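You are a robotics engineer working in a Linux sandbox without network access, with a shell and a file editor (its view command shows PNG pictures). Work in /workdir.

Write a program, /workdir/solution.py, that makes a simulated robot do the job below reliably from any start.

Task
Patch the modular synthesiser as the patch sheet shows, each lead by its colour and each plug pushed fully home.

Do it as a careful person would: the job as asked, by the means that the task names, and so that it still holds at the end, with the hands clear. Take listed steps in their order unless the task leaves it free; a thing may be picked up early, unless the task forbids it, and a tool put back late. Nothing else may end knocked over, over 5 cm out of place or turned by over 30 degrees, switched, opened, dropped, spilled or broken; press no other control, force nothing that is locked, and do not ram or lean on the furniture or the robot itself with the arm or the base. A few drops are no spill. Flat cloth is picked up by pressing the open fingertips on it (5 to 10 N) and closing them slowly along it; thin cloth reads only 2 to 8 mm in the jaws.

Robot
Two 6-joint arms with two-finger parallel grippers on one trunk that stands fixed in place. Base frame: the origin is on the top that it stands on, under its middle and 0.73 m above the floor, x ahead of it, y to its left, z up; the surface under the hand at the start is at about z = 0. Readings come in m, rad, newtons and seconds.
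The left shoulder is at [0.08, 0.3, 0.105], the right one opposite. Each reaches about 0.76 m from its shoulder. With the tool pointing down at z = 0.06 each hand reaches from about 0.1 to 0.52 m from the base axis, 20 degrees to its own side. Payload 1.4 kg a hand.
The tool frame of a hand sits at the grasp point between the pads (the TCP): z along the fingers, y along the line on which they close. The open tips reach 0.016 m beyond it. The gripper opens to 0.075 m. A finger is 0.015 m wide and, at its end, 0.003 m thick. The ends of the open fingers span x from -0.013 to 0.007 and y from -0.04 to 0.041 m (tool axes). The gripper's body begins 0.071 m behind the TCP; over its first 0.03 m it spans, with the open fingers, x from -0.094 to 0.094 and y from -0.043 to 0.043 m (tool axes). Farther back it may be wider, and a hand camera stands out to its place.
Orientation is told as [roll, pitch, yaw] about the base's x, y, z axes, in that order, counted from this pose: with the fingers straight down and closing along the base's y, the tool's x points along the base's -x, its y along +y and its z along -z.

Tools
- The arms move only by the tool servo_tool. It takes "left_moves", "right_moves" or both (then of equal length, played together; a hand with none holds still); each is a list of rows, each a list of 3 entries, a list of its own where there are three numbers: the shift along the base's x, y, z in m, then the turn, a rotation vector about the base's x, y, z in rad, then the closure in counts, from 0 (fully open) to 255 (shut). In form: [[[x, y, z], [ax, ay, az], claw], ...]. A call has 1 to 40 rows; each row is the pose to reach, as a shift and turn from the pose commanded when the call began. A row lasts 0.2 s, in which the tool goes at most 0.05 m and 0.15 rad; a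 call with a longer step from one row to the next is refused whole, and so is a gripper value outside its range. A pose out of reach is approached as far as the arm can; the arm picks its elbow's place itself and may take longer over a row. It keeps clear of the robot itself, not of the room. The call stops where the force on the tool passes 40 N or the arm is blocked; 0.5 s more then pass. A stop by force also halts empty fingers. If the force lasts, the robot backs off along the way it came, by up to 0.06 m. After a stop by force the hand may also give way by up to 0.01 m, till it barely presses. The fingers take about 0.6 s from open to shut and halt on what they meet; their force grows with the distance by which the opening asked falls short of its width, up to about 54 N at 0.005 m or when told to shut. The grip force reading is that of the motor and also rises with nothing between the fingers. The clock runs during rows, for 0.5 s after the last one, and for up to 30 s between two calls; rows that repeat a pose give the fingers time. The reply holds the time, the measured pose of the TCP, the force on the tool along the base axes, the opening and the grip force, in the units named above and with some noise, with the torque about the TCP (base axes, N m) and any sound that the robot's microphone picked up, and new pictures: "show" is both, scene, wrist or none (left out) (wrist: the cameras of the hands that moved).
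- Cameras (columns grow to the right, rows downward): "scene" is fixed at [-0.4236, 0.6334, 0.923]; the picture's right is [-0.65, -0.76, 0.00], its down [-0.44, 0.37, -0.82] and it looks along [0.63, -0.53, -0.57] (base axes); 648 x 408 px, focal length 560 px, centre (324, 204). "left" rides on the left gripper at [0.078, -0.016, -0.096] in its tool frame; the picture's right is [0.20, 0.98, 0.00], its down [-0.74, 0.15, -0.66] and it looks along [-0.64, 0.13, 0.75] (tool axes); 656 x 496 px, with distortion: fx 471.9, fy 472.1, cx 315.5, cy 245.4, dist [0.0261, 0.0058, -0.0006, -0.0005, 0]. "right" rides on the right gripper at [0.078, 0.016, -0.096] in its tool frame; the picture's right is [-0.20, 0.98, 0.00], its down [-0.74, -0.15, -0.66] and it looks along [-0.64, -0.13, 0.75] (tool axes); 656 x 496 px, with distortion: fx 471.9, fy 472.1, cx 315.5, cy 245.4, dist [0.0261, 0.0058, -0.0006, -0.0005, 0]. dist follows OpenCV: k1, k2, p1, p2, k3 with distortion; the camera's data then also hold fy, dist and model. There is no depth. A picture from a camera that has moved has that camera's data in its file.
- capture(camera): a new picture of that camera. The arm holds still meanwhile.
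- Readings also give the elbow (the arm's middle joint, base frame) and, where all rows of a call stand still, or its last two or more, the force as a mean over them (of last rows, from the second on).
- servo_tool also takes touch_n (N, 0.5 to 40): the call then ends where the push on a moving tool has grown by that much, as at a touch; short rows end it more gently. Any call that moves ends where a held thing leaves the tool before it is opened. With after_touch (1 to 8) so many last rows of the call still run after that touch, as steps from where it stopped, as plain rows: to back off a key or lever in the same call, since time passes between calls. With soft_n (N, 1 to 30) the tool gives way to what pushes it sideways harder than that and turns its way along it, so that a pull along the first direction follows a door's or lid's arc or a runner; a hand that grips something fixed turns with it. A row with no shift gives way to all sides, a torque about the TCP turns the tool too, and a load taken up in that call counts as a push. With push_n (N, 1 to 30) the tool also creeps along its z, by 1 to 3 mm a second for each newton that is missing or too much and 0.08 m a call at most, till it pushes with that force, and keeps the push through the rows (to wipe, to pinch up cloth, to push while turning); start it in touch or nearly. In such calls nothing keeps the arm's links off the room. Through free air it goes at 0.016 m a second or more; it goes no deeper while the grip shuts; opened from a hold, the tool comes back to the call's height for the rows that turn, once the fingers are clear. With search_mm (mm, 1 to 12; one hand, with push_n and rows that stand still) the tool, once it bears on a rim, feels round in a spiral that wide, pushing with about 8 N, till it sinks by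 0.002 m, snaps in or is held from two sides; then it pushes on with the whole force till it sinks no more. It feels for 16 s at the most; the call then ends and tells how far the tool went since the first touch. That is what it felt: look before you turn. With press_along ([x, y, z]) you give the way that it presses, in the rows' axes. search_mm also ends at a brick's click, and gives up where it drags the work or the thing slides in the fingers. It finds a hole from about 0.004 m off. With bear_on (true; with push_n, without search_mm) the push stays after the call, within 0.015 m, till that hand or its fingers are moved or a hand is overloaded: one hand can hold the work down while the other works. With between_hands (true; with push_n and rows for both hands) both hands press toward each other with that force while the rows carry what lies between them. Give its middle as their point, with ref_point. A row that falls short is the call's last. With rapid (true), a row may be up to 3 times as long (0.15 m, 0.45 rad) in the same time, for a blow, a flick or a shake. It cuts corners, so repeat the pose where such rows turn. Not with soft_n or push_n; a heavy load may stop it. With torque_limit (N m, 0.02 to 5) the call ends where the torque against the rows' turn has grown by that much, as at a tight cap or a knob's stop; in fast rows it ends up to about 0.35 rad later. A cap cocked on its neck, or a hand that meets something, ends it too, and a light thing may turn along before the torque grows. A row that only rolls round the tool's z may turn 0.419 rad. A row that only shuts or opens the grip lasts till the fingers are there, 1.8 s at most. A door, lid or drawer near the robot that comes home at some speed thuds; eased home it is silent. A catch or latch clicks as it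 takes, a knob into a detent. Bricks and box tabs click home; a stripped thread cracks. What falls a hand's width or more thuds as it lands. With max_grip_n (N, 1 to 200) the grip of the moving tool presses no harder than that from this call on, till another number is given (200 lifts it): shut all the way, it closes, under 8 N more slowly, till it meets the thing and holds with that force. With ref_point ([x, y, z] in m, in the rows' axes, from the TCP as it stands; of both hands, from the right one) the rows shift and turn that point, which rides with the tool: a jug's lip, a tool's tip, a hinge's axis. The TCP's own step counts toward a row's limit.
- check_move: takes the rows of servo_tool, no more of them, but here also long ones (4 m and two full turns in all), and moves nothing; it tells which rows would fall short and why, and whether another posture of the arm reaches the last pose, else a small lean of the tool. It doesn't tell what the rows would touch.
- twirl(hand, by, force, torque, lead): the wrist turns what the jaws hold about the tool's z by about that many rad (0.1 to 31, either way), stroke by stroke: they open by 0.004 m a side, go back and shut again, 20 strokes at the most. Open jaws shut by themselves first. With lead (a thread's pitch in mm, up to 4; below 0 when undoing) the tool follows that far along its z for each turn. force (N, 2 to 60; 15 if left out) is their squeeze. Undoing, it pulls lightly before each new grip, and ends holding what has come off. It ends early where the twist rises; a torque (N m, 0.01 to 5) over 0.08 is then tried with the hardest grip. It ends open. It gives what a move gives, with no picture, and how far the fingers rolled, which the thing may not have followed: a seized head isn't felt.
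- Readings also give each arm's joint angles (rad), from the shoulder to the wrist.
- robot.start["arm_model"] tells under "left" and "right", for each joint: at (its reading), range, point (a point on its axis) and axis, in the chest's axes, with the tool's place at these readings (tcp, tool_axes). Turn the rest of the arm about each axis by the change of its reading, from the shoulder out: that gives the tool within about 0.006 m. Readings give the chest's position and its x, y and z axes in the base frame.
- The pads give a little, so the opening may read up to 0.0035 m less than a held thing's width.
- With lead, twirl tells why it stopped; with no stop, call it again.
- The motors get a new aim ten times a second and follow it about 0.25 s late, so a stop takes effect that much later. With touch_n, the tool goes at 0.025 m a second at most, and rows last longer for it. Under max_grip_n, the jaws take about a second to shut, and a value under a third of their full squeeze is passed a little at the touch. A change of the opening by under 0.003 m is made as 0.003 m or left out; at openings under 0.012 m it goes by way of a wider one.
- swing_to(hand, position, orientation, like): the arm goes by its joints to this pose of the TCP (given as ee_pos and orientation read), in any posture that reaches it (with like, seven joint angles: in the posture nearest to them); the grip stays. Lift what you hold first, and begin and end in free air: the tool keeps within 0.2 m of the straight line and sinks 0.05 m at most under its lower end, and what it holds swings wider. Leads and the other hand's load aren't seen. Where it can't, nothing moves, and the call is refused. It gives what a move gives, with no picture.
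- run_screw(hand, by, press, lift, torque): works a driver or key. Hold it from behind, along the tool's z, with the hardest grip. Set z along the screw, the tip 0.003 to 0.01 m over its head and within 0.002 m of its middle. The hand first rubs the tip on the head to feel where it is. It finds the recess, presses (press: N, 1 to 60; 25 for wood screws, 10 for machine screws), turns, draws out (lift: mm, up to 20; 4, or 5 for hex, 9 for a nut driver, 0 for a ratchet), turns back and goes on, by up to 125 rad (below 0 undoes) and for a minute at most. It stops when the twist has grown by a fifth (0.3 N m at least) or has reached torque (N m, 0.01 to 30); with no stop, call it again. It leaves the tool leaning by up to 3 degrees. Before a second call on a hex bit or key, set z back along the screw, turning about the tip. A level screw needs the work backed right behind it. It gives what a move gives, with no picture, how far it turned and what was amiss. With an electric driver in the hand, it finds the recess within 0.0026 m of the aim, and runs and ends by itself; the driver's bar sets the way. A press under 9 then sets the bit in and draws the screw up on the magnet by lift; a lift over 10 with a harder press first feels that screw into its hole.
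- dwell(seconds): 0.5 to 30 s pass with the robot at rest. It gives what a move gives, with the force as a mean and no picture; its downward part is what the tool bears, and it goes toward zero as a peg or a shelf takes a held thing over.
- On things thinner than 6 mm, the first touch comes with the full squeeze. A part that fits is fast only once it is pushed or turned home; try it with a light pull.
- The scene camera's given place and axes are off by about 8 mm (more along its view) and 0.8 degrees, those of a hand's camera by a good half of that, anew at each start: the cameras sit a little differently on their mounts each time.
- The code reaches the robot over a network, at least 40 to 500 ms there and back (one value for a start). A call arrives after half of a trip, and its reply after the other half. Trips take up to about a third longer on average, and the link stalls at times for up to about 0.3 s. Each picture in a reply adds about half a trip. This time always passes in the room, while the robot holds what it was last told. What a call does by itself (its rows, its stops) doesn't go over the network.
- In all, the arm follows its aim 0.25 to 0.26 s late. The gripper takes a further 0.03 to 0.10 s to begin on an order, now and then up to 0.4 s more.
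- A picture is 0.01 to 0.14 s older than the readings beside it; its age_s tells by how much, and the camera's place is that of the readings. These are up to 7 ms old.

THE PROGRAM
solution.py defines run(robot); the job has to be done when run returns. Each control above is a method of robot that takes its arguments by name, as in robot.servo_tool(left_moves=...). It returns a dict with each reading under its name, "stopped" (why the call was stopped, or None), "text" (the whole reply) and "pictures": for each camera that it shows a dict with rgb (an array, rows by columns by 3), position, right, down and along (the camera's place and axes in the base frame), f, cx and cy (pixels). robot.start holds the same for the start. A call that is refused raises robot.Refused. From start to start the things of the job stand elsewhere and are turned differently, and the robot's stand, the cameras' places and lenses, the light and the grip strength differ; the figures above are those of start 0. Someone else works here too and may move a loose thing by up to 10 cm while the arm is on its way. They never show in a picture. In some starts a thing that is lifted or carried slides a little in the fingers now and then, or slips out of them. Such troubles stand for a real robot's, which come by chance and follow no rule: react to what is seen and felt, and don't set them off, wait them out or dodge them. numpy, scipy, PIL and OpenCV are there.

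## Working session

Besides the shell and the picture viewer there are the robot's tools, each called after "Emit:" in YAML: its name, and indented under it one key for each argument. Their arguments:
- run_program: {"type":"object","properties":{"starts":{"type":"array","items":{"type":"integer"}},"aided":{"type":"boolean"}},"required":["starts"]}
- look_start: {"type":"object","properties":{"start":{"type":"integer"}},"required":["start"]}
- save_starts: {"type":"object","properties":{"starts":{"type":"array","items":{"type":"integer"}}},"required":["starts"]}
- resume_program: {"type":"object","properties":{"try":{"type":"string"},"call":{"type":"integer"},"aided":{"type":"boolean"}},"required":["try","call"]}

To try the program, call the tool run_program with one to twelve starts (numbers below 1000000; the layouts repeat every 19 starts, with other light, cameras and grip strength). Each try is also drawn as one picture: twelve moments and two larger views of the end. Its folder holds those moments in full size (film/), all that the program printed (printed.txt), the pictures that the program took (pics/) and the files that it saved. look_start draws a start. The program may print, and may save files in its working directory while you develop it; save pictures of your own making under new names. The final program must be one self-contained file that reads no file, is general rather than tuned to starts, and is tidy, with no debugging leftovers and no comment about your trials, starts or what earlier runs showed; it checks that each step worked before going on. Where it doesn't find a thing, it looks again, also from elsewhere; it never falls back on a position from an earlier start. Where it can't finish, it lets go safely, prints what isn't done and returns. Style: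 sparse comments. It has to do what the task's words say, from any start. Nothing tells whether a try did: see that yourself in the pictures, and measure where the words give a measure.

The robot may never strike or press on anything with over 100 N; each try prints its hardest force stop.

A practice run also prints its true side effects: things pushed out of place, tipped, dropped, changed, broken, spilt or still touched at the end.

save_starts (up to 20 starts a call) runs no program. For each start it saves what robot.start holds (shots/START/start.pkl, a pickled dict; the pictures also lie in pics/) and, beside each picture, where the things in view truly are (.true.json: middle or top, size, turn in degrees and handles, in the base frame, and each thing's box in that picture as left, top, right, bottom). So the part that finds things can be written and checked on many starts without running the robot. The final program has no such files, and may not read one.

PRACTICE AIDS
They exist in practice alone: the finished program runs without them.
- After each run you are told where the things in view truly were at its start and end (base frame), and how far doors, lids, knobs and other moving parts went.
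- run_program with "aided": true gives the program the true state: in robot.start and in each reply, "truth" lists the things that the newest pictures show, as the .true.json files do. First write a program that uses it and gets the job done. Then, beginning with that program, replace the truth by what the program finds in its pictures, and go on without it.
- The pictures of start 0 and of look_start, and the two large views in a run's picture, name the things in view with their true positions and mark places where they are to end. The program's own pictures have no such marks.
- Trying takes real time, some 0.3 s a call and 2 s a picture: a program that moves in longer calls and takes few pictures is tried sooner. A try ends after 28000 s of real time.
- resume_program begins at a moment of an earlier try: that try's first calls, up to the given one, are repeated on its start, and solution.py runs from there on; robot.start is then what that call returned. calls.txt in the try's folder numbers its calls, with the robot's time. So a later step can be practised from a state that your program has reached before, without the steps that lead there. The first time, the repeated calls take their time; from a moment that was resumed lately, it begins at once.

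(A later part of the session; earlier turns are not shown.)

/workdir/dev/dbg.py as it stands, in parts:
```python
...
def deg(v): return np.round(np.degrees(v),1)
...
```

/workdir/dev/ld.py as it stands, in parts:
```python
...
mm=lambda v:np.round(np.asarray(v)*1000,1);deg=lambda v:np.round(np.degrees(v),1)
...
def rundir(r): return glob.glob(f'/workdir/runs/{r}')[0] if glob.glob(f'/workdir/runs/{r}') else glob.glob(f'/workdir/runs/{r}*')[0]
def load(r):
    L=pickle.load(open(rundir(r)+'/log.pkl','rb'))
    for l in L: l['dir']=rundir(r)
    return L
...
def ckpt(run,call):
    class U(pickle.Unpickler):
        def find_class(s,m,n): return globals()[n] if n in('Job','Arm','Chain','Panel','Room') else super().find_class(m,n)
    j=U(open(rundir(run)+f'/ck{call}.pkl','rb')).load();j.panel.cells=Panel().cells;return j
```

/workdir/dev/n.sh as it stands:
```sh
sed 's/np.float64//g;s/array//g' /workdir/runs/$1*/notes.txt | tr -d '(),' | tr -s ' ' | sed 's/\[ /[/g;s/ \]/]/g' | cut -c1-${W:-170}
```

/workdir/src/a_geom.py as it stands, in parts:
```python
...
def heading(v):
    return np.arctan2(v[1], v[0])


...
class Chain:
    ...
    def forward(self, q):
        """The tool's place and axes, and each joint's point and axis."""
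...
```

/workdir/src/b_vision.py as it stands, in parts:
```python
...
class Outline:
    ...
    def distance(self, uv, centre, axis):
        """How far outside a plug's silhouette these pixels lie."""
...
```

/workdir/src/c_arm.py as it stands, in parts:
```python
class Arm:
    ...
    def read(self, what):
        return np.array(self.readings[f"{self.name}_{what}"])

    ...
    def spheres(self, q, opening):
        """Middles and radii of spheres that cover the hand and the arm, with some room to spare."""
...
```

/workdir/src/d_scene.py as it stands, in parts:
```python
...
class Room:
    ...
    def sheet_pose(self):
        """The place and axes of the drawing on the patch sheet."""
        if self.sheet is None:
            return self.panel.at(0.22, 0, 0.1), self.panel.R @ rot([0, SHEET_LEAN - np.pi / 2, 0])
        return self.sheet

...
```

```bash
cd /workdir; cat src/b_vision.py; cat dev/ld.py dev/ed.py dev/mk.sh dev/t45.py dev/x30.py dev/x31.py
```

```text
def disc(size):
    return cv2.getStructuringElement(cv2.MORPH_ELLIPSE, (size, size))


class View:
    """A picture, with the camera's place p and axes R in the base frame."""

    def __init__(self, picture, p, R, gains, fingers=()):
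        self.p, self.R = p, R
        self.rgb = picture["rgb"].astype(np.float32) * np.float32(gains)
        self.f = picture["f"]
        self.K = np.array([[self.f, 0, picture["cx"]], [0, picture.get("fy", self.f), picture["cy"]], [0, 0, 1.0]])
        self.dist = np.array(picture.get("dist", np.zeros(5)), float)
        self.smooth = cv2.GaussianBlur(self.rgb, (0, 0), 0.7)
        self.grey = self.smooth.mean(2)
        self.hsv = cv2.cvtColor(self.smooth / 255, cv2.COLOR_RGB2HSV)
        self.hand = cv2.dilate(self.silhouettes(fingers), disc(5))

    def silhouettes(self, solids):
        mask = np.zeros(self.grey.shape, np.uint8)
        for points in solids:
            uv = self.pixels(points[self.depth(points) > 0.015])
            if len(uv) > 2:
                cv2.fillConvexPoly(mask, cv2.convexHull(uv.round().astype(np.int32)), 1)
        return mask

    def rays(self, uv):
        flat = cv2.undistortPoints(np.asarray(uv, float).reshape(-1, 1, 2), self.K, self.dist).reshape(-1, 2)
        return np.c_[flat, np.ones(len(flat))] @ self.R.T

    def on_plane(self, uv, point, normal=UP):
        rays = self.rays(uv)
        return self.p + rays * ((point - self.p) @ normal / np.minimum(rays @ normal, -1e-3))[:, None]

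    def depth(self, points):
        return (points - self.p) @ self.R[:, 2]

    def lens(self, local):
        z = np.maximum(local[..., 2], 1e-3)
        x, y = local[..., 0] / z, local[..., 1] / z
        k1, k2, p1, p2, k3 = self.dist
        r = np.minimum(x * x + y * y, 4)
        gain = 1 + r * (k1 + r * (k2 + r * k3))
        u = x * gain + 2 * p1 * x * y + p2 * (r + 2 * x * x)
        v = y * gain + p1 * (r + 2 * y * y) + 2 * p2 * x * y
        return np.stack([u * self.K[0, 0] + self.K[0, 2], v * self.K[1, 1] + self.K[1, 2]], -1)

    def pixels(self, points):
        return self.lens((points - self.p) @ self.R)

    def inside(self, uv, border=0):
        rows, columns = self.grey.shape
        return ((uv >= border) & (uv <= np.array([columns, rows]) - 1 - border)).all(-1)

    def sees(self, points, border=5):
        uv = self.pixels(points)
        return (self.depth(points) > 0.03) & self.inside(uv, border) & (sample(self.hand, uv) < 0.5)

    def mask(self, colour, dimmest=0.1):
        low, high, saturation = COLOURS[colour]
        hue = (self.hsv[..., 0] - low) % 360
        return ((hue < high - low) & (self.hsv[..., 1] > saturation) & (self.hsv[..., 2] > dimmest)).astype(np.uint8)

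    def dark(self):
        return ((self.grey < 85) & (self.smooth.max(2) - self.smooth.min(2) < 22)).astype(np.uint8)


def sample(image, uv):
    flat = np.clip(uv, -9, 9999).astype(np.float32).reshape(-1, *np.atleast_2d(uv).shape[-2:])
    values = cv2.remap(image.astype(np.float32, copy=False), flat[..., 0], flat[..., 1], cv2.INTER_LINEAR)
    return values.reshape(np.shape(uv)[:-1] + image.shape[2:])


def find_fingertip(dark, near):
    """The end of the dark finger that comes into the picture from below."""
    u, v = np.round(near).astype(int)
    window = cv2.morphologyEx(dark[v - 50:v + 70, u - 70:u + 70], cv2.MORPH_OPEN, np.ones((3, 3), np.uint8))
    labels = cv2.connectedComponents(window)[1]
    bottom = labels[-1][labels[-1] > 0]
    if not len(bottom):
        return None
    finger = labels == np.bincount(bottom).argmax()
    widths = finger.sum(1)
    top = np.argmax(widths > 0)
    if not 0 < top < 100 or not 7 < widths[top + 4] < 20 or not 15 < widths[top + 15] < 36:
        return None
    columns = np.nonzero(finger[top + 1:top + 5])[1]
    return np.array([u - 70 + columns.mean(), v - 50 + top + 0.5 - min(widths[top] / 7, 1)])


def find_rings(view):
    """Grey rings round a dark hole on a light ground: column, row and width in pixels."""
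    ground = cv2.morphologyEx(cv2.GaussianBlur(view.grey, (0, 0), 1.2), cv2.MORPH_CLOSE, np.ones((71, 71), np.uint8))
    shade = view.grey / np.maximum(ground, 1)
    turns = np.linspace(0, 2 * np.pi, 32, endpoint=False)
    radii = np.linspace(0, 1.4, 29)
    rings = []
    for threshold in (0.8, 0.72, 0.62):
        for outline in cv2.findContours((shade < threshold).astype(np.uint8), cv2.RETR_LIST, cv2.CHAIN_APPROX_NONE)[0]:
            if not 16 < len(outline) < 260:
                continue
            centre, (a, b), slant = cv2.fitEllipse(outline)
            if min(a, b) < max(3.5, 0.18 * max(a, b)) or abs(cv2.contourArea(outline) / (np.pi * a * b / 4) - 1) > 0.12:
                continue
            if any(norm(np.subtract(centre, ring[:2])) < ring[2] / 2 for ring in rings):
                continue
            spokes = np.c_[(a / 2 + 0.4) * np.cos(turns), (b / 2 + 0.4) * np.sin(turns)] @ yawed(rad(slant))[:2, :2].T
            profile = sample(shade, centre + spokes[:, None] * radii[:, None])
            core, band, outer = profile[:, :4].mean(), np.median(profile[:, 14:17]), np.median(profile[:, 25:])
            if core > band - 0.08 or band > outer - 0.15 or profile[:, 15].std() > 0.08 or profile[:, 25].std() > 0.09:
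                continue
            edge = radii[16] + 0.05 * (np.clip((outer - profile[:, 16:26]) / (outer - band), 0, 1).sum(1) - 0.5)
            centre, size, _ = cv2.fitEllipse((centre + spokes * edge[:, None]).astype(np.float32))
            rings.append((*centre, max(size)))
    return np.array(rings).reshape(-1, 3)


def refine_pose(view, points, uv, R, t):
    turn, shift = cv2.solvePnPRefineLM(np.ascontiguousarray(points), np.ascontiguousarray(uv), view.K, view.dist,
                                       rotvec(R).reshape(3, 1), t.reshape(3, 1).copy())
    return rot(turn.ravel()), shift.ravel()


def grid_matches(view, uv, origin, axes, scale=1.0, slack=1.2):
    """Ways to lay the jacks' pattern over marks that lie near a plane, fullest first: (jacks, marks, place, axes)."""
    if len(uv) < 4:
        return []
    spots = (view.on_plane(uv, origin, axes[:, 2]) - origin) @ axes @ [1, 1j, 0]
    pattern = JACKS * scale
    grid = pattern @ [1, 1j, 0]
    guesses = {}
    for a in spots:
        for turn in np.r_[(spots - a) / (1j * COLUMN), (spots - a) / ROW] / scale:
            if 0.7 < abs(turn) < 1.4 and abs(np.angle(turn)) < 0.75:
                for node in grid:
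                    gaps = abs((a + (grid - node) * turn)[:, None] - spots)
                    hit = np.nonzero(gaps.min(1) < 0.011)[0]
                    if len(hit) >= 4:
                        guesses[tuple(hit), tuple(gaps.argmin(1)[hit])] = a - node * turn, np.angle(turn)
    found = {}
    for (hit, seen), (centre, yaw) in sorted(guesses.items(), key=lambda guess: -len(guess[0][0]))[:60]:
        R, t = view.R.T @ axes @ yawed(yaw), view.R.T @ (origin + axes @ [centre.real, centre.imag, 0] - view.p)
        for tolerance in (6, 2 * slack, slack):
            R, t = refine_pose(view, pattern[list(hit)], uv[list(seen)], R, t)
            gaps = norm(view.lens(pattern @ R.T + t)[:, None] - uv, axis=2)
            hit = np.nonzero(gaps.min(1) < tolerance)[0]
            seen = gaps.argmin(1)[hit]
            if len(hit) < 4:
                break
        if len(hit) >= 4 and (view.R @ R)[:, 2] @ axes[:, 2] > 0.97:
            found[tuple(hit), tuple(seen)] = hit, seen, view.p + view.R @ t, view.R @ R
    return sorted(found.values(), key=lambda match: -len(match[0]))


def panel_rings(view):
    rings = find_rings(view)
    if not len(rings):
        return rings[:, :2]
    depths = view.depth(view.on_plane(rings[:, :2], PANEL_Z * UP))
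    return rings[abs(rings[:, 2] * depths / view.f / 0.012 - 1) < 0.35, :2]


def read_sheet(view, origin, axes):
    """The drawing's place and axes and, if all of it is in view, the jacks of each colour."""
    size = 0.017 * view.f / view.depth(origin)
    marks, colours = list(find_rings(view)[:, :2]), {}
    for colour in COLOURS:
        dots = cv2.morphologyEx(view.mask(colour), cv2.MORPH_OPEN, disc(int(0.4 * size) | 1))
        for middle in cv2.connectedComponentsWithStats(dots)[3][1:]:
            colours[len(marks)] = colour
            marks.append(middle)
    matches = grid_matches(view, np.array(marks), origin, axes, SHEET_SCALE, slack=2.5)
    if not matches or (len(matches) > 1 and len(matches[1][0]) == len(matches[0][0])):
        return None
    jacks, seen, p, R = matches[0]
    patch = {}
    for jack, mark in zip(jacks, seen):
        if mark in colours:
            patch.setdefault(colours[mark], []).append(int(jack))
    nodes = SHEET_SCALE * JACKS @ R.T + p
    dotted = sum(sample(view.mask(colour), view.pixels(nodes)) > 0.5 for colour in COLOURS).sum()
    whole = view.sees(nodes).all() and dotted == 2 * len(patch) and all(len(pair) == 2 for pair in patch.values())
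    return p, R, patch if whole else {}


def stands_home(view, colour, jack):
    """Whether a plug of that colour stands on the jack at that place with no gap under its body."""
    sight = view.p - jack
    foot = [BODY_R * direction(heading(sight) + turn) + 0.0035 * UP for turn in (-0.4, 0, 0.4)]
    flanks = [0.0035 * direction(heading(sight) + turn) + z * UP for turn in (-np.pi / 2, np.pi / 2) for z in (0.006, 0.02)]
    uv = view.pixels(jack + np.array(foot + flanks))
    return angle_between(sight, UP) > rad(28) and sample(view.mask(colour, 0.06), uv).min() > 0.5


def local_mean(image, where, sigma):
    weight = where.astype(np.float32)
    total = cv2.GaussianBlur(image * weight[..., None], (0, 0), sigma)
    return total / (cv2.GaussianBlur(weight, (0, 0), sigma)[..., None] + 1e-6)


class Outline:
    """How far each pixel is covered by one colour, to fit plugs to."""

    def __init__(self, view, colour, dimmest=0.1):
        self.view, self.saturation = view, COLOURS[colour][2]
        self.mask = cv2.morphologyEx(view.mask(colour, dimmest), cv2.MORPH_OPEN, np.ones((2, 2), np.uint8), anchor=(0, 0))
        self.mask = cv2.morphologyEx(view.mask(colour, dimmest) & cv2.dilate(self.mask, disc(5)), cv2.MORPH_CLOSE, disc(5))
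        core, outside = cv2.erode(self.mask, disc(3)), cv2.dilate(self.mask, disc(7)) == 0
        behind = local_mean(view.rgb, outside, 2.0)
        span = local_mean(view.rgb, core, 2.0) - behind
        self.cover = np.clip(((view.smooth - behind) * span).sum(2) / ((span * span).sum(2) + 1), 0, 1)
        self.cover[outside] = 0
        self.cover[cv2.erode(core, disc(3)) > 0] = 1
        self.known = cv2.dilate(view.hand & (self.mask == 0), disc(5)) == 0

    def distance(self, uv, centre, axis):
        """How far outside a plug's silhouette these pixels lie."""
        across = unit(np.cross(axis, self.view.p - centre))
        turns = np.linspace(0, 2 * np.pi, 24, endpoint=False)
        circle = np.outer(np.cos(turns), across) + np.outer(np.sin(turns), np.cross(axis, across))
        nearest = np.inf
        for part in PLUG:
            rim = self.view.pixels(centre + part[:, :1, None] * axis + part[:, 1:, None] * circle).reshape(-1, 2)
            hull = rim[cv2.convexHull(rim.astype(np.float32), returnPoints=False).ravel()]
            normals = (np.roll(hull, -1, axis=0) - hull)[:, ::-1] * [1, -1]
            normals /= norm(normals, axis=1, keepdims=True) + 1e-12
            nearest = np.minimum(nearest, (uv @ normals.T - (hull * normals).sum(1)).max(1))
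        return nearest

    def band(self, centre, axis, reach, step):
        """The pixels near a plug's outline, their distance from it, and which of them can be seen."""
        ends = self.view.pixels(np.array([centre + 0.013 * axis, centre - 0.026 * axis]))
        extra = 1.3 * BODY_R * self.view.f / self.view.depth(centre) + reach
        low, high = np.clip([ends.min(0) - extra, ends.max(0) + extra], -100, 800).astype(int)
        uv = np.mgrid[low[0]:high[0] + 1:step, low[1]:high[1] + 1:step].reshape(2, -1).T
        uv = uv[((uv - ends[1]) @ (ends[0] - ends[1]) > 0) | (norm(uv - ends.mean(0), axis=1) < extra)]
        distance = self.distance(uv, centre, axis)
        uv, distance = uv[abs(distance) < reach], distance[abs(distance) < reach]
        seen = self.view.inside(uv)
        seen[seen] = self.known[uv[seen, 1], uv[seen, 0]]
        return uv, distance, seen

    def fit(self, pose_of, x, prior, blurs=(0.2, 0.12, 0.06, 0.03, 0.0)):
        """The parameters x whose plug, as pose_of gives it, fits the colour's edges best."""
        x = np.array(x, float)
        for blur in blurs:
            centre, axis = pose_of(x)
            if not 0.06 < self.view.depth(centre) < 0.8:
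                break
            soft = max(blur * 2 * BODY_R * self.view.f / self.view.depth(centre), 0.7)
            step = max(1, int(soft))
            uv, _, seen = self.band(centre, axis, 3 * soft + 1, step)
            uv = uv[seen]
            if len(uv) < 20:
                break
            cover = self.cover[uv[:, 1], uv[:, 0]]

            def residuals(y):
                model = 0.5 - 0.5 * np.tanh(self.distance(uv, *pose_of(y)) / (2 * soft))
                return np.r_[(model - cover) * step * 1.2 / np.sqrt(soft), prior(y)]

            for _ in range(3):
                r = residuals(x)
                J = np.array([(residuals(x + 1e-6 * e) - r) / 1e-6 for e in np.eye(len(x))]).T
                change = np.linalg.lstsq(J, -r, rcond=None)[0]
                x = next((x + k * change for k in (0.8, 0.3) if norm(residuals(x + k * change)) < norm(r)), x)
        return x

    def judge(self, centre, axis):
        """The share of a plug's outline that is in view, and the share of that which doesn't fit."""
        if not 0.06 < self.view.depth(centre) < 0.8:
            return 0.0, 1.0
        slack = max(0.0004 * self.view.f / self.view.depth(centre), 0.8)
        uv, distance, seen = self.band(centre, axis, 3.5 * slack, 1)
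        clear = seen & (abs(distance) > slack)
        if clear.sum() < 20:
            return 0.0, 1.0
        return seen.mean(), np.mean((self.cover[uv[clear, 1], uv[clear, 0]] > 0.5) != (distance[clear] < 0))

    def plugs(self, ignored):
        """The plugs in view, as (centre, axis toward the pin), and the places of what may be more of them."""
        view = self.view
        rows, columns = np.nonzero(self.mask)
        if not len(rows):
            return [], []
        uv = np.c_[columns, rows]
        thickness = cv2.distanceTransform(self.mask, cv2.DIST_L2, 5)[rows, columns]
        depths = np.minimum(view.depth(view.on_plane(uv, BODY_R * UP)), 0.5)
        core = np.zeros_like(self.mask)
        core[rows, columns] = thickness * depths / view.f > 0.0043
        count, labels = cv2.connectedComponents(core & (ignored == 0))
        plugs, hints = [], []
        for label in range(1, count):
            part = labels[rows, columns] == label
            widest = thickness[part].max()
            part &= thickness > 0.75 * widest
            if part.sum() < 10 or view.hsv[rows[part], columns[part], 1].mean() < self.saturation + 0.04:
                continue
            ray = view.rays(uv[part].mean(0))[0]
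            middle = view.p + ray * min(BODY_R * view.f / widest, depths[part].mean())
            if middle[2] > 0.12 or view.depth(middle) > 0.48:
                continue
            spread = np.cov(view.on_plane(uv[part], middle)[:, :2].T)
            plug = self.best_plug(middle, heading(np.linalg.eigh(spread)[1][:, 1]))
            if plug is None:
                hints.append(middle)
            elif all(norm(plug[0] - other[0]) > 0.008 for other in plugs):
                plugs.append(plug)
        return plugs, hints

    def misfit(self, uv, centre, axis):
        model = 0.5 - 0.5 * np.tanh(self.distance(uv, centre, axis) / 1.4)
        return ((model - self.cover[uv[:, 1], uv[:, 0]]) ** 2).sum()

    def best_plug(self, middle, azimuth):
        def pose_of(x):
            return x[:3], direction(x[3], x[4])

        sight = unit(middle - self.view.p)
        across = unit(direction(azimuth) - sight * (direction(azimuth) @ sight))
        fits = []
        for turn in rad([25, -25, 155, -155]):
            axis = across * np.cos(turn) + sight * np.sin(turn)
            guess = np.r_[middle, heading(axis), np.arcsin(axis[2])]
            plug = pose_of(self.fit(pose_of, guess, lambda x: (x - guess) / [0.02, 0.02, 0.01, 1, 0.4]))
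            seen, wrong = self.judge(*plug)
            if seen > 0.75 and wrong < 0.07 and -0.02 < plug[0][2] < 0.12:
                fits.append(plug)
        if not fits:
            return None
        uv, _, seen = self.band(*fits[0], 6, 1)
        self.dbg=[(round(self.misfit(uv[seen], *plug)),round(np.degrees(np.arcsin(plug[1][2])))) for plug in fits] #DBG
        return min(fits, key=lambda plug: self.misfit(uv[seen], *plug))


def in_hand(x):
    """A held plug's centre and axis in the tool's frame, from its place, its slant and its skew."""
    slant, skew = x[..., 3], x[..., 4]
    return x[..., :3], np.stack([np.sin(slant) * np.cos(skew), np.sin(skew), np.cos(slant) * np.cos(skew)], -1)


def plug_edges():
    """Points on a plug's edges: along, across and toward the camera, the normal along and across, and a weight."""
    half = [(s, 1.75, 0, 0, 1, 1.0) for s in np.linspace(18, 24, 5)] + [(s, 1.75, 0, 0, 1, -0.7) for s in (27.5, 29, 30.5)]
    half += [(26.7, 0.3, 0, 1, 0, 2.5), (25.9, 1.15, 0, 0.5, 0.87, 1.5)]
    half += [(s, 5.8, 0, 0, 1, 0.6) for s in np.linspace(-13, 12, 12)] + [(s, 6.35 + 0.155 * s, 0, 0, 1, 0.5) for s in (-17.5, -19.5, -21.5)]
    half += [(s, r, np.sqrt(5.8 ** 2 - r ** 2), np.sign(s), 0, weight) for s, weight in ((-14.6, 0.8), (12.8, 1.0)) for r in np.linspace(2.4, 5.2, 5)]
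    return np.vstack([np.array(half) * [0.001, 0.001 * side, 0.001, 1, side, 1] for side in (1, -1)])


EDGES = plug_edges()


def edge_strengths(view, image, centre, axis):
    """For many poses of a plug, how much the image's channels step across each point of its edges."""
    along, aside, toward, forward, sideways, _ = EDGES.T[..., None]
    centre, axis = centre[:, None], axis[:, None]
    across = np.cross(axis, view.p - centre)
    across /= norm(across, axis=2, keepdims=True)
    face_seen = ((view.p - centre) * axis).sum(2, keepdims=True) > along
    points = centre + along * axis + aside * across + toward * np.where(face_seen & (along > 0), -1, 1) * np.cross(across, axis)
    step = 0.0004 * (forward * axis + sideways * across)
    return sample(image, view.pixels(points - step)) - sample(image, view.pixels(points + step))


def fit_hold(view, image, p, R, slant):
    """The score and the hold (see in_hand) of the plug of about that slant whose edges fit the image best."""
    front = (EDGES[:, 0] > 0) & (EDGES[:, 2] > 0)
    guess = np.r_[-0.004, 0, 0.016, slant, 0]
    spread = np.diag([0.0035, 0.0005, 0.006, 0.08, 0.018])
    spread[:3, :3] = spread[:3, :3] @ rot([0, -slant, 0])
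    random = np.random.default_rng(0)
    trials = 1.3 * random.normal(size=(2500, 5))
    for width in 0.5 * 0.72 ** np.arange(11):
        centre, axis = in_hand(guess + trials @ spread)
        steps = edge_strengths(view, image, p + centre @ R.T, axis @ R.T)
        scores = (1 - 1.5 / (1.5 + norm(steps[..., :3], axis=2))) @ EDGES[:, 5] + 0.5 * steps[:, front, 3].sum(1)
        order = np.argsort(0.1 * (trials ** 2).sum(1) - scores)
        best = trials[order[:25]]
        trials = np.vstack([best, np.repeat(best, 24, axis=0) + width * random.normal(size=(600, 5)) * random.random((600, 5))
                            + 0.7 * (random.choice(best, 600) - random.choice(best, 600)) * (width < 0.3)])
    return scores[order[0]], guess + best[0] @ spread
def D(*a): print(*a)
mm=lambda v:np.round(np.asarray(v)*1000,1);deg=lambda v:np.round(np.degrees(v),1)
import glob as _g
for _f in sorted(_g.glob('/workdir/src/*.py')): exec(compile(open(_f).read(),_f,'exec'))
import pickle,sys,time,glob,re;sys.path.insert(0,'/workdir/dev');from mont import mont
np.set_printoptions(precision=4,suppress=True,linewidth=200)
def rundir(r): return glob.glob(f'/workdir/runs/{r}')[0] if glob.glob(f'/workdir/runs/{r}') else glob.glob(f'/workdir/runs/{r}*')[0]
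def load(r):
    L=pickle.load(open(rundir(r)+'/log.pkl','rb'))
    for l in L: l['dir']=rundir(r)
    return L
ST=pickle.load(open('/workdir/shots/9/start.pkl','rb'))
def pic(l):
    p=l['pictures'][l['cam']]
    if 'rgb' not in p: p=dict(p,rgb=cv2.imread(sorted(glob.glob(l['dir']+'/pics/*.png'),key=lambda f:int(re.findall(r'(\d+)_\w+.png',f)[0]))[l['k']-l['total']])[...,::-1].copy())
    return p
def armof(l):
    rd=dict(ST);rd['arm_model']=l.get('arm_model',rd['arm_model']);a=Arm(None,l['cam'],rd);rd.update(l);p,R=l['pose']
    q=a.read_joints();a.offsets=a.chain.inverse(p,R,q,0,-1)[0]-q;a.eye=R.T@(l['vp']-p);a.eye_axes=R.T@l['vR'];a.gains=l['gains'];return a
def vw(l): return armof(l).view(pic(l))
def bgr(l): return np.ascontiguousarray(pic(l)['rgb'][...,::-1])
def flip(im): return np.ascontiguousarray(im[::-1,::-1])
def draw_plug(im,o,ce,ax,col=(255,255,0)):
    uv,d,seen=o.band(ce,ax,0.5,1);ok=o.view.inside(uv)
    im[uv[ok,1],uv[ok,0]]=(0,0,255);im[uv[seen,1],uv[seen,0]]=col
    cv2.circle(im,tuple(o.view.pixels(ce+PIN_END*ax).round().astype(int)),1,col,-1)
def ckpt(run,call):
    class U(pickle.Unpickler):
        def find_class(s,m,n): return globals()[n] if n in('Job','Arm','Chain','Panel','Room') else super().find_class(m,n)
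    j=U(open(rundir(run)+f'/ck{call}.pkl','rb')).load();j.panel.cells=Panel().cells;return j
def sub(f,a,b):
    f='/workdir/src/'+{'a':'a_geom','b':'b_vision','c':'c_arm','d':'d_scene','e':'e_job'}[f]+'.py' if len(f)==1 else f
    s=open(f).read(); assert s.count(a)==1,(f,a,s.count(a)); open(f,'w').write(s.replace(a,b))
def swap(f,start,end,b):
    f='/workdir/src/'+{'a':'a_geom','b':'b_vision','c':'c_arm','d':'d_scene','e':'e_job'}[f]+'.py' if len(f)==1 else f
    s=open(f).read(); assert s.count(start)==1,(f,start,s.count(start)); i=s.index(start); j=s.index(end,i+1) if end else len(s); open(f,'w').write(s[:i]+b+s[j:])
cd /workdir; cat src/*.py dev/dbg.py "$@" > solution.py
exec(open('/workdir/dev/ld.py').read())
for r in sorted(glob.glob(f'/workdir/runs/{sys.argv[1]}*')):
    r=r.split('/')[-1];L=load(r);cks=sorted(int(re.findall(r'ck(\d+)',f)[0]) for f in glob.glob(rundir(r)+'/ck*'));n=0;out=[]
    for c in cks:
        j=ckpt(r,c);S=j.room.seated
        if len(S)>n:
            jack,col=list(S.items())[-1];T=[t for l in L if c<l['call']<c+25 for t in l.get('truth') or []]
            if list(S.values()).count(col)==2:
                t=[t for t in T if t['name']==col+' patch lead'][:1];out+=[f"{col[0]}^{t['foot_top_z'][1]*1e3:.0f}" for t in t]
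            else:
                t=[t for t in T if t['name']==col+' patch plug' and norm(t['centre']-j.panel.jack(jack))>0.025][:1];out+=[f"{col[0]}{jack}:"+(','.join(f'{x*1e3:.0f}' for x in [*j.panel.local(np.array(t[0]['centre']))[:2],t[0]['centre'][2]]) if t else '?')]
        n=len(S)
    print(r[4:],*out)
def where(robot):
    # find the checkpoint that matches this resumed state
    t=robot.start['t'];best=None
    for f in glob.glob('/workdir/runs/*/ck*.pkl'):
        d,c=f.split('/')[-2],int(f.split('ck')[-1][:-4])
        if d<'024': continue
        class U(pickle.Unpickler):
            def find_class(s,m,n): return globals()[n] if n in('Job','Arm','Chain','Panel','Room') else super().find_class(m,n)
        try: rd=U(open(f,'rb')).load().arms[0].readings
        except Exception: continue
        e=abs(rd['t']-t)*1e-3+sum(norm(np.array(rd[k])-robot.start[k]) for k in('left_ee_pos','right_ee_pos'))
        if best is None or e<best[0]: best=e,d,c
    print('resumed',best);return restore(robot,best[1],best[2]),[l.split()[-1] for l in open(f'/workdir/runs/{best[1]}/notes.txt') if f'CHECKPOINT {best[2]} ' in l][0]
def main(robot):
    j,c=where(robot);j.attempt(j.hand_for(c),c)
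```

```bash
cd /workdir; ls runs | tail -8; ls runs/028*28/ | head -50 | tr '\n' ' '; nproc; free -g | head -2
```

```text
026_start3
027_start3
028_start21
028_start22
028_start25
028_start28
028_start30
028_start36
calls.txt ck116.pkl ck151.pkl ck187.pkl ck224.pkl ck239.pkl ck280.pkl ck318.pkl ck353.pkl ck392.pkl ck45.pkl ck487.pkl ck524.pkl ck82.pkl film film.png log.pkl mov.pkl notes.txt pics printed.txt solution.py 2
               total        used        free      shared  buff/cache   available
Mem:               3           0           3           0           0           3
```

```bash
cd /workdir; python3 - <<'E'
exec(open('/workdir/dev/ld.py').read())
L=load('028_start28')
for l in L[100:140]:
    if l.get('truth'):
        for t in l['truth'][:3]: print(t)
        break
E
cat dev/s.py dev/r.sh dev/lm.py dev/mv.py
```

```text
{'name': 'red patch lead', 'centre': [0.552, 0.393, 0.003], 'corners': [[0.566, 0.309, 0.006], [0.569, 0.453, 0.002], [0.537, 0.46, 0.002], [0.526, 0.324, 0.006]], 'top_z': 0.006}
{'name': 'red patch plug', 'centre': [0.518, 0.302, 0.006], 'size': [0.012, 0.012, 0.05], 'yaw': 159.0, 'tilt': 90, 'foot_top_z': [0.0, 0.012]}
{'name': 'red patch plug', 'centre': [0.557, 0.287, 0.006], 'size': [0.012, 0.012, 0.05], 'yaw': 159.0, 'tilt': 90, 'foot_top_z': [0.0, 0.012]}
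import sys,glob,re
# one line for each attempt
for pat in sys.argv[1:]:
  for d in sorted(glob.glob(f'/workdir/runs/{pat}*')):
    txt=open(d+'/notes.txt').read();print('==',d.split('/')[-1],*[l.strip() for l in open(d+'/printed.txt') if 'seated;' in l or 'Error' in l or 'broke' in l])
    for part in txt.split('CHECKPOINT')[1:]:
        ls=part.split('\n');o=ls[0].split()[:2];o.append('p'+re.findall(r'\[(\d+) c',part)[0] if re.findall(r'\[(\d+) c',part) else '')
        for l in ls[1:]:
            if '] ' not in l: continue
            b=l.split('] ',1)[1].strip();w=b.split()
            if not w: continue
            n=lambda:[float(x) for x in re.findall(r'-?\d+\.?\d*(?:e-?\d+)?',b.replace('float64',''))]
            if w[0]=='find': o.append('f')
            elif w[0]=='hover': o.append(f'H{n()[1]:.0f}'+('-none' if b.endswith('None') else f'/{n()[0]:.0f}'))
            elif w[0]=='gripped': o.append('g%.1f'%(1000*n()[-2]))
            elif w[0]=='hold': v=n();o.append(f'({v[0]:.0f},{v[2]:.0f},{v[3]:.0f}°'+(f' t{v[-1]:.0f}' if 'true' in b else '')+(f' s{v[5]:.0f}' if v[5]<29 else '')+')')
            elif w[0]=='wipe': o.append('W' if 'None' not in b and 'False' not in b else 'W-nofind')
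            elif w[0]=='insert': o.append(f'I{w[2]}az{n()[1]:.0f}')
            elif w[0]=='off': o.append(f'v{n()[2]:.0f}' if 'DOWN' in b else '.')
            elif w[0]=='press': o=[x for x in o if not (x[0]=='P' and x is o[-1])]+(['P'+w[1]] if o[-1]!='snap' else [])
            elif w[0]=='low': o.append('l' if 'None' not in b else 'l?')
            elif w[0]=='landed': o.append('@%.1f'%(n()[0]**2+n()[1]**2)**.5)
            elif w[0]=='refind': o.append('R?' if 'None' in b else 'R%.0f'%(n()[0]**2+n()[1]**2)**.5)
            elif w[0]=='said': o.append('snap' if 'snap' in b else '<'+' '.join(re.findall(r'pop|thud|leant|\d+ N|blocked|out of reach|left the tool|force on|click|crack',b) or [b[5:50]])+'>')
            elif w[0] in('true','pinch-plug','wiped','tip'): pass
            else: o.append(w[0]+(w[1] if w[0]=='lost' else ''))
        s=re.sub(r'( f){4,}',lambda m:f' f{len(m[0])//2}',' '.join(o).replace(' .','.').replace('out of reach','oor').replace('RESYNC','RS').replace(' inspect',' i'))
        import os
        if not os.environ.get('F') or not s.endswith('OK') or '<' in s or s.count('az')>1: print(s)
sh /workdir/dev/n.sh $1 | awk -F'[][ ]' -v a=$2 -v b=$3 '$2>=a && $2<=b' | sed 's/ t[0-9]*\]/]/' | cut -c1-${C:-125}
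exec(open('/workdir/dev/ld.py').read())
A=sys.argv[1:];cols=int(A.pop()) if len(A)%2 else 4;ims=[];tags=[]
for r,sel in zip(A[::2],A[1::2]):
    L=load(r)
    idx=[i for i,l in enumerate(L) if l['tag'].split(' ')[0] in sel.split(',')] if sel[0].isalpha() else [i for i in eval('np.r_['+sel+']') if i<len(L)]
    ims+=[bgr(L[i]) if L[i]['cam']=='scene' else flip(bgr(L[i])) for i in idx];tags+=[f"{i} {L[i]['cam']} {L[i]['tag']}" for i in idx]
mont(ims,'/workdir/pics/z.png',cols,min(656,1600//cols),tags)
exec(open('/workdir/dev/ld.py').read())
M=pickle.load(open(rundir(sys.argv[1])+'/mov.pkl','rb'));L=load(sys.argv[1]);am=[l for l in L if 'arm_model' in l][0]
C={n:Chain(am['arm_model'][n],np.array(am['chest position'])) for n in('left','right')}
for m in M:
    if m['call'] in eval('np.r_['+sys.argv[2]+']'):
        c=C[m['arm']];p=c.forward(m['q'])[0];print(m['call'],m['by'],m['by2'],m['rows'],'at',mm(p),'aim-at',mm(c.forward(m['a'])[0]-p),deg(m['a']-m['q']),m['F'])
```

```bash
cd /workdir; sed -i "s/t\['foot_top_z'\]\[1\]/t.get('top_z',0)/" dev/t45.py; python3 dev/t45.py 028; python3 dev/s.py 028_start28 | cut -c1-220
```

```text
start21 o13:164,-296,6 o^162 b10:86,-100,19 y7:102,-57,9
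start22 o13:107,-356,6 o^158 g6:109,245,9 g^133 r0:26,250,15 r^127 b10:165,-249,6 b^129 y7:192,-186,9 p4:?
start25 o13:1,-201,11 o^153 g6:-50,209,15 g^119 r0:32,229,12 r^111 b10:10,-198,13 b^124 y7:3,-198,16 y^115 p4:-9,200,20 p^126
start28 o13:82,-345,7 o^205 b10:-1,-209,9 b^180 y7:40,-192,20 y^120 g6:-29,203,16 g^116 r0:93,369,6 r^116 p4:?
start30 o13:-48,-238,9 o^220 b10:39,-196,20 b^204 y7:51,-194,20 y^124 g6:116,192,13 g^167 r0:17,263,9 r^125 p4:? p^108
start36 o13:88,-364,6 o^194 b10:21,-193,19 b^162 y7:188,-201,9 g6:62,215,19 g^180 r0:-60,243,9 r^128 p4:-27,225,16 p^117
== 028_start28 12 seated; 1 fails
45 orange p21 f H60/0 l g10.9 (2,15,60° t60) W (-4,21,30° t29) I13az-30..... @0.8 v-5 P15 snap OK
82 orange p33 f H60/0 l g10.5 (2,17,58° t57) W (-4,22,30° t28) I12az-30.... @1.2 v-5 P15 snap OK
116 blue p44 f H76/1 l g10.9 (0,18,73° t76) W (-4,22,29° t28) I10az-30.... @0.9 v-5 P15 snap OK
151 blue p55 f H76/2 l g10.5 (-3,18,58° t60) W (-6,18,38° t36) I8az-30.... @1.4 v-3 v-8 P15 snap OK
187 yellow p67 f H60/1 l g10.9 (0,20,60° t62) W (-3,22,30° t30) I7az0.... @0.0 v-4 v-9 P15 snap OK
224 yellow p79 f f H32/0 l g0.0 R2 FAIL
239 yellow p84 f H46/0 H68/1 H32/0 l l g10.2 (-3,22,66° t58) W (-3,21,33° t34) I3az-10... @0.2 v-2 v-8 P15 snap OK
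280 green p98 f H60/0 l g10.9 (1,18,60° t60) W (-3,21,29° t28) I6az30.... @1.2 v-4 v-9 P15 snap OK
318 green p110 f H60/1 l g10.5 (-4,17,69° t70 s26) (-4,18,67° t70) W (-6,19,39° t38) I14az10... @0.2 v-4 P21 snap OK
353 red p121 f H68/1 l g10.9 (-0,18,60° t70) W (-5,22,33° t32) I0az-0...... @0.5 v-4 P15 snap OK
392 red p134 f H60/0 l g10.9 (-0,14,59° t61) W (-6,19,36° t35) I5az-0........ @3.6 v-0.. @3.8 v-0..... @3.3 v-0..... @1.2 v-2 (-5,18,35° t35 s29) I5az-70... stir.. @0.5 v-3 v-8 P15 snap OK
487 purple p172 f H84/2 l g10.9 (0,16,83°) W (-4,22,32°) I4az30..... @0.2 v-4 P15 snap OK
524 purple p184 f4 H76/6 l g10.5 (6,17,84° s29) W (-2,25,28°) I11az-0...... @0.7 v-4 P15 snap OK i i i i i i i i i i
```

View /workdir/runs/028_start28/film.png

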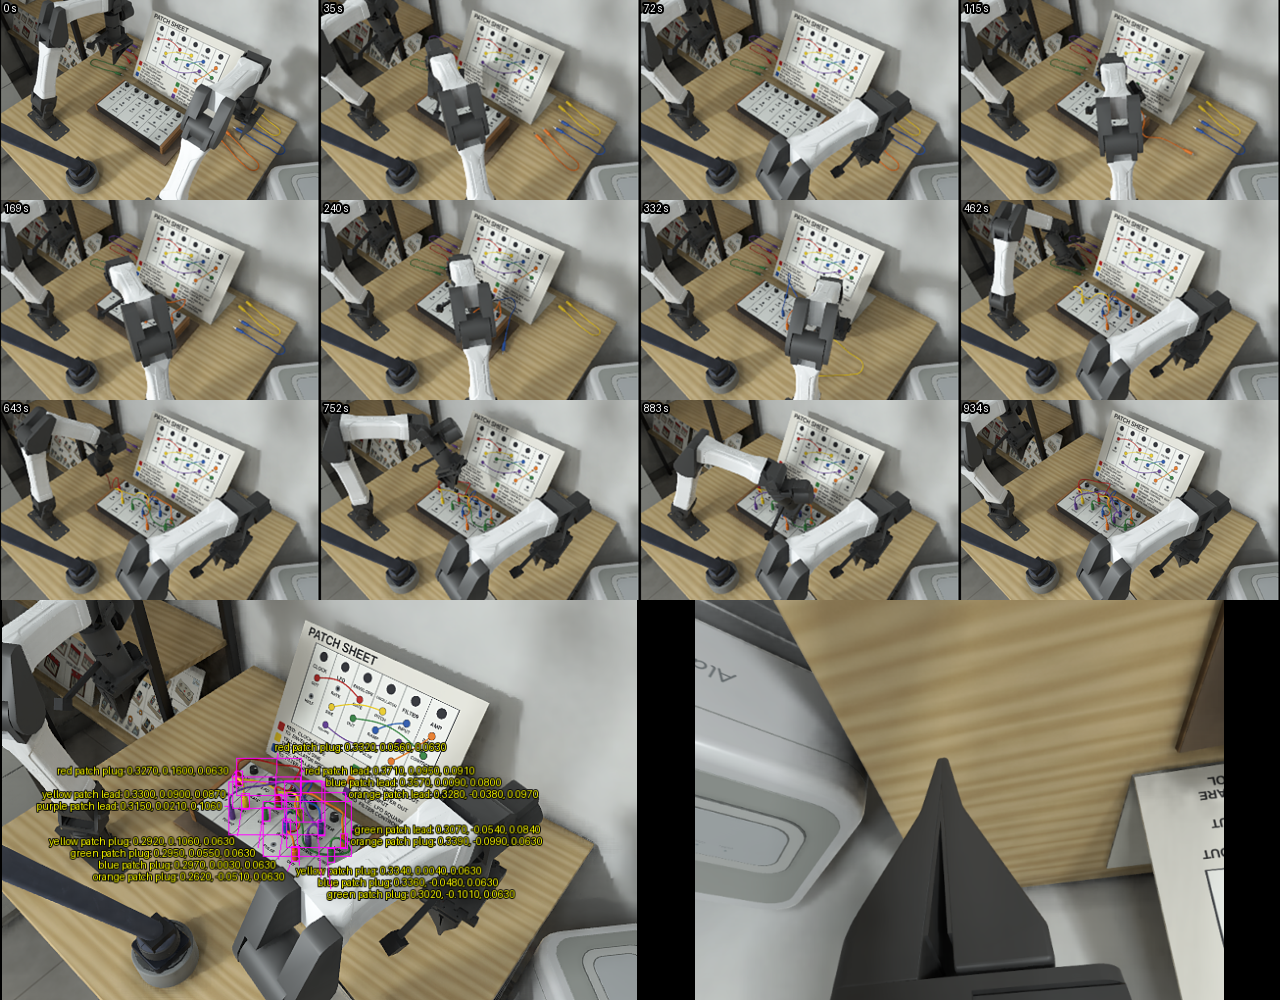

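```bash
cd /workdir; grep -n "leant" runs/028*/notes.txt | cut -c1-260
```

```text
runs/028_start22/notes.txt:167:[84 c242 t450] said  ['the left forearm leant on something, up to 5 N']
runs/028_start22/notes.txt:253:[120 c358 t681] said stopped in row 4 (right hand): the arm was blocked; the commanded pose is now the measured one ['the right forearm leant on something, up to 13 N', ]
runs/028_start22/notes.txt:255:[120 c359 t683] said  ['the right forearm leant on something, up to 17 N']
runs/028_start22/notes.txt:256:[120 c360 t685] said stopped in row 4 (right hand): the arm was blocked; the commanded pose is now the measured one ['the right forearm leant on something, up to 19 N', ]
runs/028_start22/notes.txt:260:[121 c362 t687] said  ['the right forearm leant on something, up to 7 N', ]
runs/028_start22/notes.txt:261:[121 c363 t690] said  ['the right forearm leant on something, up to 24 N']
runs/028_start22/notes.txt:264:[122 c365 t693] said  ['the right forearm leant on something, up to 24 N', ]
runs/028_start22/notes.txt:265:[122 c366 t696] said stopped in row 9 (right hand): the arm was blocked (forearm on something outside); the commanded pose is now the measured one ['the right forearm leant on something, up to 43 N', 'hardest press of base, trunk
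runs/028_start22/notes.txt:268:[123 c368 t699] said stopped in row 7 (right hand): the arm was blocked (forearm on something outside); the commanded pose is now the measured one ['the right forearm leant on something, up to 81 N', 'hardest press of base, trunk
runs/028_start22/notes.txt:270:[123 c369 t701] said stopped in row 4 (right hand): the arm was blocked (forearm on something outside); the commanded pose is now the measured one ['the right forearm leant on something, up to 97 N', 'hardest press of base, trunk
runs/028_start22/notes.txt:273:[124 c371 t704] said  ['the right forearm leant on something, up to 20 N', ]
runs/028_start22/notes.txt:275:[124 c373 t707] said stopped in row 3 (right hand): the arm was blocked (forearm on something outside); the commanded pose is now the measured one ['the right forearm leant on something, up to 64 N', ]
runs/028_start22/notes.txt:277:[124 c374 t709] said stopped in row 5 (right hand): the arm was blocked (forearm on something outside); the commanded pose is now the measured one ['the right forearm leant on something, up to 55 N', ]
runs/028_start22/notes.txt:281:[124 c375 t717] said  ['the right forearm leant on something, up to 9 N', ]
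runs/028_start30/notes.txt:300:[141 c419 t680] said  ['the left forearm leant on something, up to 7 N']
runs/028_start30/notes.txt:304:[142 c421 t682] said  ['the left forearm leant on something, up to 9 N']
runs/028_start30/notes.txt:305:[142 c422 t684] said  ['the left forearm leant on something, up to 6 N']
runs/028_start30/notes.txt:306:[142 c423 t686] said  ['the left forearm leant on something, up to 17 N']
runs/028_start30/notes.txt:309:[143 c425 t687] said  ['the left forearm leant on something, up to 17 N']
runs/028_start30/notes.txt:310:[143 c426 t690] said  ['the left forearm leant on something, up to 18 N']
runs/028_start30/notes.txt:313:[144 c428 t692] said  ['the left forearm leant on something, up to 17 N']
runs/028_start30/notes.txt:314:[144 c429 t694] said  ['the left forearm leant on something, up to 14 N']
runs/028_start30/notes.txt:317:[145 c431 t695] said  ['the left forearm leant on something, up to 14 N']
runs/028_start30/notes.txt:318:[145 c432 t697] said  ['the left forearm leant on something, up to 14 N']
runs/028_start30/notes.txt:321:[146 c434 t699] said  ['the left forearm leant on something, up to 13 N']
runs/028_start30/notes.txt:322:[146 c435 t701] said  ['the left forearm leant on something, up to 11 N']
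runs/028_start30/notes.txt:323:[146 c436 t702] said  ['the left forearm leant on something, up to 8 N']
runs/028_start30/notes.txt:326:[146 c437 t704] said  ['the left forearm leant on something, up to 8 N']
runs/028_start30/notes.txt:349:[157 c469 t758] said stopped in row 3 (left hand): the arm was blocked (forearm on something outside); the commanded pose is now the measured one ['the left forearm leant on something, up to 27 N', ]
runs/028_start30/notes.txt:354:[159 c476 t770] said stopped in row 3 (left hand): the arm was blocked; the commanded pose is now the measured one ['the left forearm leant on something, up to 11 N', ]
runs/028_start30/notes.txt:357:[159 c477 t771] said stopped in row 4 (left hand): the arm was blocked; the commanded pose is now the measured one ['the left forearm leant on something, up to 12 N', ]
runs/028_start30/notes.txt:361:[159 c478 t777] said  ['the left forearm leant on something, up to 7 N']
```

```bash
cd /workdir; cat > dev/t46.py <<'E'
exec(open('/workdir/dev/ld.py').read())
for r,ck,calls in (('028_start30',414,(419,421,426)),('028_start30',462,(469,476)),('028_start22',235,(242,)),('028_start22',0,(358,369))):
    if not ck: ck=max(c for c in (int(re.findall(r'ck(\d+)',f)[0]) for f in glob.glob(rundir(r)+'/ck*')) if c<calls[0])
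    j=ckpt(r,ck);M=pickle.load(open(rundir(r)+'/mov.pkl','rb'));sp,sR=j.room.sheet_pose()
    print(r,'panel',mm(j.panel.p),deg(heading(j.panel.R[:,0])),'sheet',mm(sp),deg(heading(sR[:,0])),'wall',mm(j.room.wall))
    for m in M:
        if m['call'] in calls:
            a=j.arms[m['arm']=='right'];p,R,pts,ax=a.chain.forward(m['q']);mid,rr=a.spheres(m['q'],0.028);d=j.room.distance(mid)-rr
            print(' ',m['call'],m['by2'],'tcp',mm(p),'z',R[:,2].round(2),'x',R[:,0].round(2),'F',m['F'],'wrist',mm(pts[3]),mm(pts[4]),'elbow',mm(pts[2]),'clr',mm(d[-21:]).round().astype(int))
E
python3 dev/t46.py; python3 dev/lm.py 028_start30 141,156,158 028_start22 83 4
```

```text
028_start30 panel [244.8  33.1  52. ] -1.5 sheet [478.8  14.7 158.2] -0.8 wall 104.2
  419 hover tcp [331.4 276.2  59.3] z [-0.28  0.23 -0.93] x [-0.79  0.5   0.36] F [-0.5  0.8  2.8] wrist [437.2 209.6 267.7] [449.3 206.8 184.7] elbow [201.4 266.  337.3] clr [ 70  64  56  24  17   2 107 108  20  31  14  37  97 157 178 175 175 159  97  36 -48]
  421 pick tcp [292.6 289.1  37.9] z [-0.41  0.28 -0.87] x [-0.71  0.49  0.5 ] F [-0.3  0.8  1.4] wrist [426.7 213.  225.4] [426.5 213.  141.5] elbow [205.6 265.3 334.9] clr [ 52  74  20  33  21  11 108 106  26  30  13  25  87 141 167 175 175 156  95  36 -48]
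  426 pick tcp [294.2 291.4  29.8] z [-0.39  0.27 -0.88] x [-0.72  0.5   0.48] F [-2.8 -0.3  9.7] wrist [423.8 216.5 220.9] [425.6 216.1 137. ] elbow [204.8 266.7 335.6] clr [ 48  71  16  36  21  13 108 102  24  29  11  26  88 140 167 174 174 157  96  36 -48]
028_start30 panel [244.8  33.1  52. ] -1.5 sheet [478.8  14.7 158.2] -0.8 wall 104.2
  469 pick tcp [545.3 319.7  63.1] z [ 0.14 -0.48 -0.87] x [ 0.18 -0.85  0.5 ] F [1.2 0.1 0.7] wrist [513.3 436.3 259.4] [551.2 447.7 185.4] elbow [272.3 363.8 275.4] clr [ 28  99  37  93  36  54  28  64  37  13   2   4  23  41  59  77  77  93  90  21 -48]
  476 haul tcp [547.1 324.8  74.5] z [ 0.16 -0.48 -0.86] x [ 0.18 -0.84  0.51] F [-0.1 -1.  -0.7] wrist [512.6 442.1 269.5] [550.7 454.1 195.6] elbow [272.1 366.5 274.6] clr [ 27 104  36  88  30  49  28  64  31   7  -4  -1  18  36  55  74  74  91  89  21 -48]
028_start22 panel [281.2  63.2  52. ] -6.4 sheet [537.3  71.8 158. ] -1.6 wall 81.1
  242 pick tcp [352.7 295.5  21. ] z [-0.23  0.33 -0.91] x [-0.81  0.45  0.37] F [ 2.  -1.2  4.7] wrist [449.7 215.9 227.2] [464.  212.8 144.6] elbow [222.3 264.9 324.8] clr [ 23  84   3  41  29   0  71  75  28  50  33  58 113 124 154 196 196 150  92  33 -48]
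028_start22 panel [281.2  63.2  52. ] -6.4 sheet [537.3  71.8 158. ] -1.6 wall 81.1
  358 pick tcp [ 577.9 -226.9   53.7] z [ 0.17  0.46 -0.87] x [0.29 0.82 0.49] F [-1.  -0.2 -0.8] wrist [ 526.7 -339.4  249.8] [ 576.3 -343.5  182.3] elbow [ 277.1 -318.3  279.7] clr [ 87  41  85  54  62  37  44  75  41  18   2  10  15  21  26  31  31  36  40  22 -48]
  369 pick tcp [ 531.1 -216.9   47.2] z [-0.15  0.49 -0.86] x [0.51 0.78 0.36] F [-0.1 -0.8 -1.6] wrist [ 550.1 -334.1  246.4] [ 572.8 -335.7  165.7] elbow [ 298.6 -316.6  252.2] clr [ 78  67  99  69  76  46  40  80  50  25   6  16  20  24  29  33  33  37  41  15 -48]
```

View /workdir/pics/z.png

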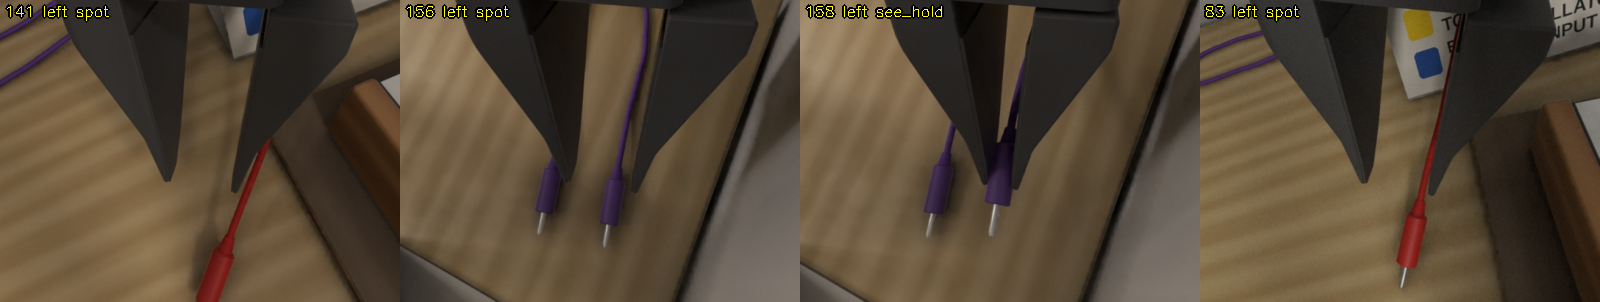

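```bash
cd /workdir; python3 dev/lm.py 028_start21 find_leads 028_start22 find_leads 028_start25 find_leads 028_start30 find_leads 028_start36 find_leads 4
```

```text
(no output)
```

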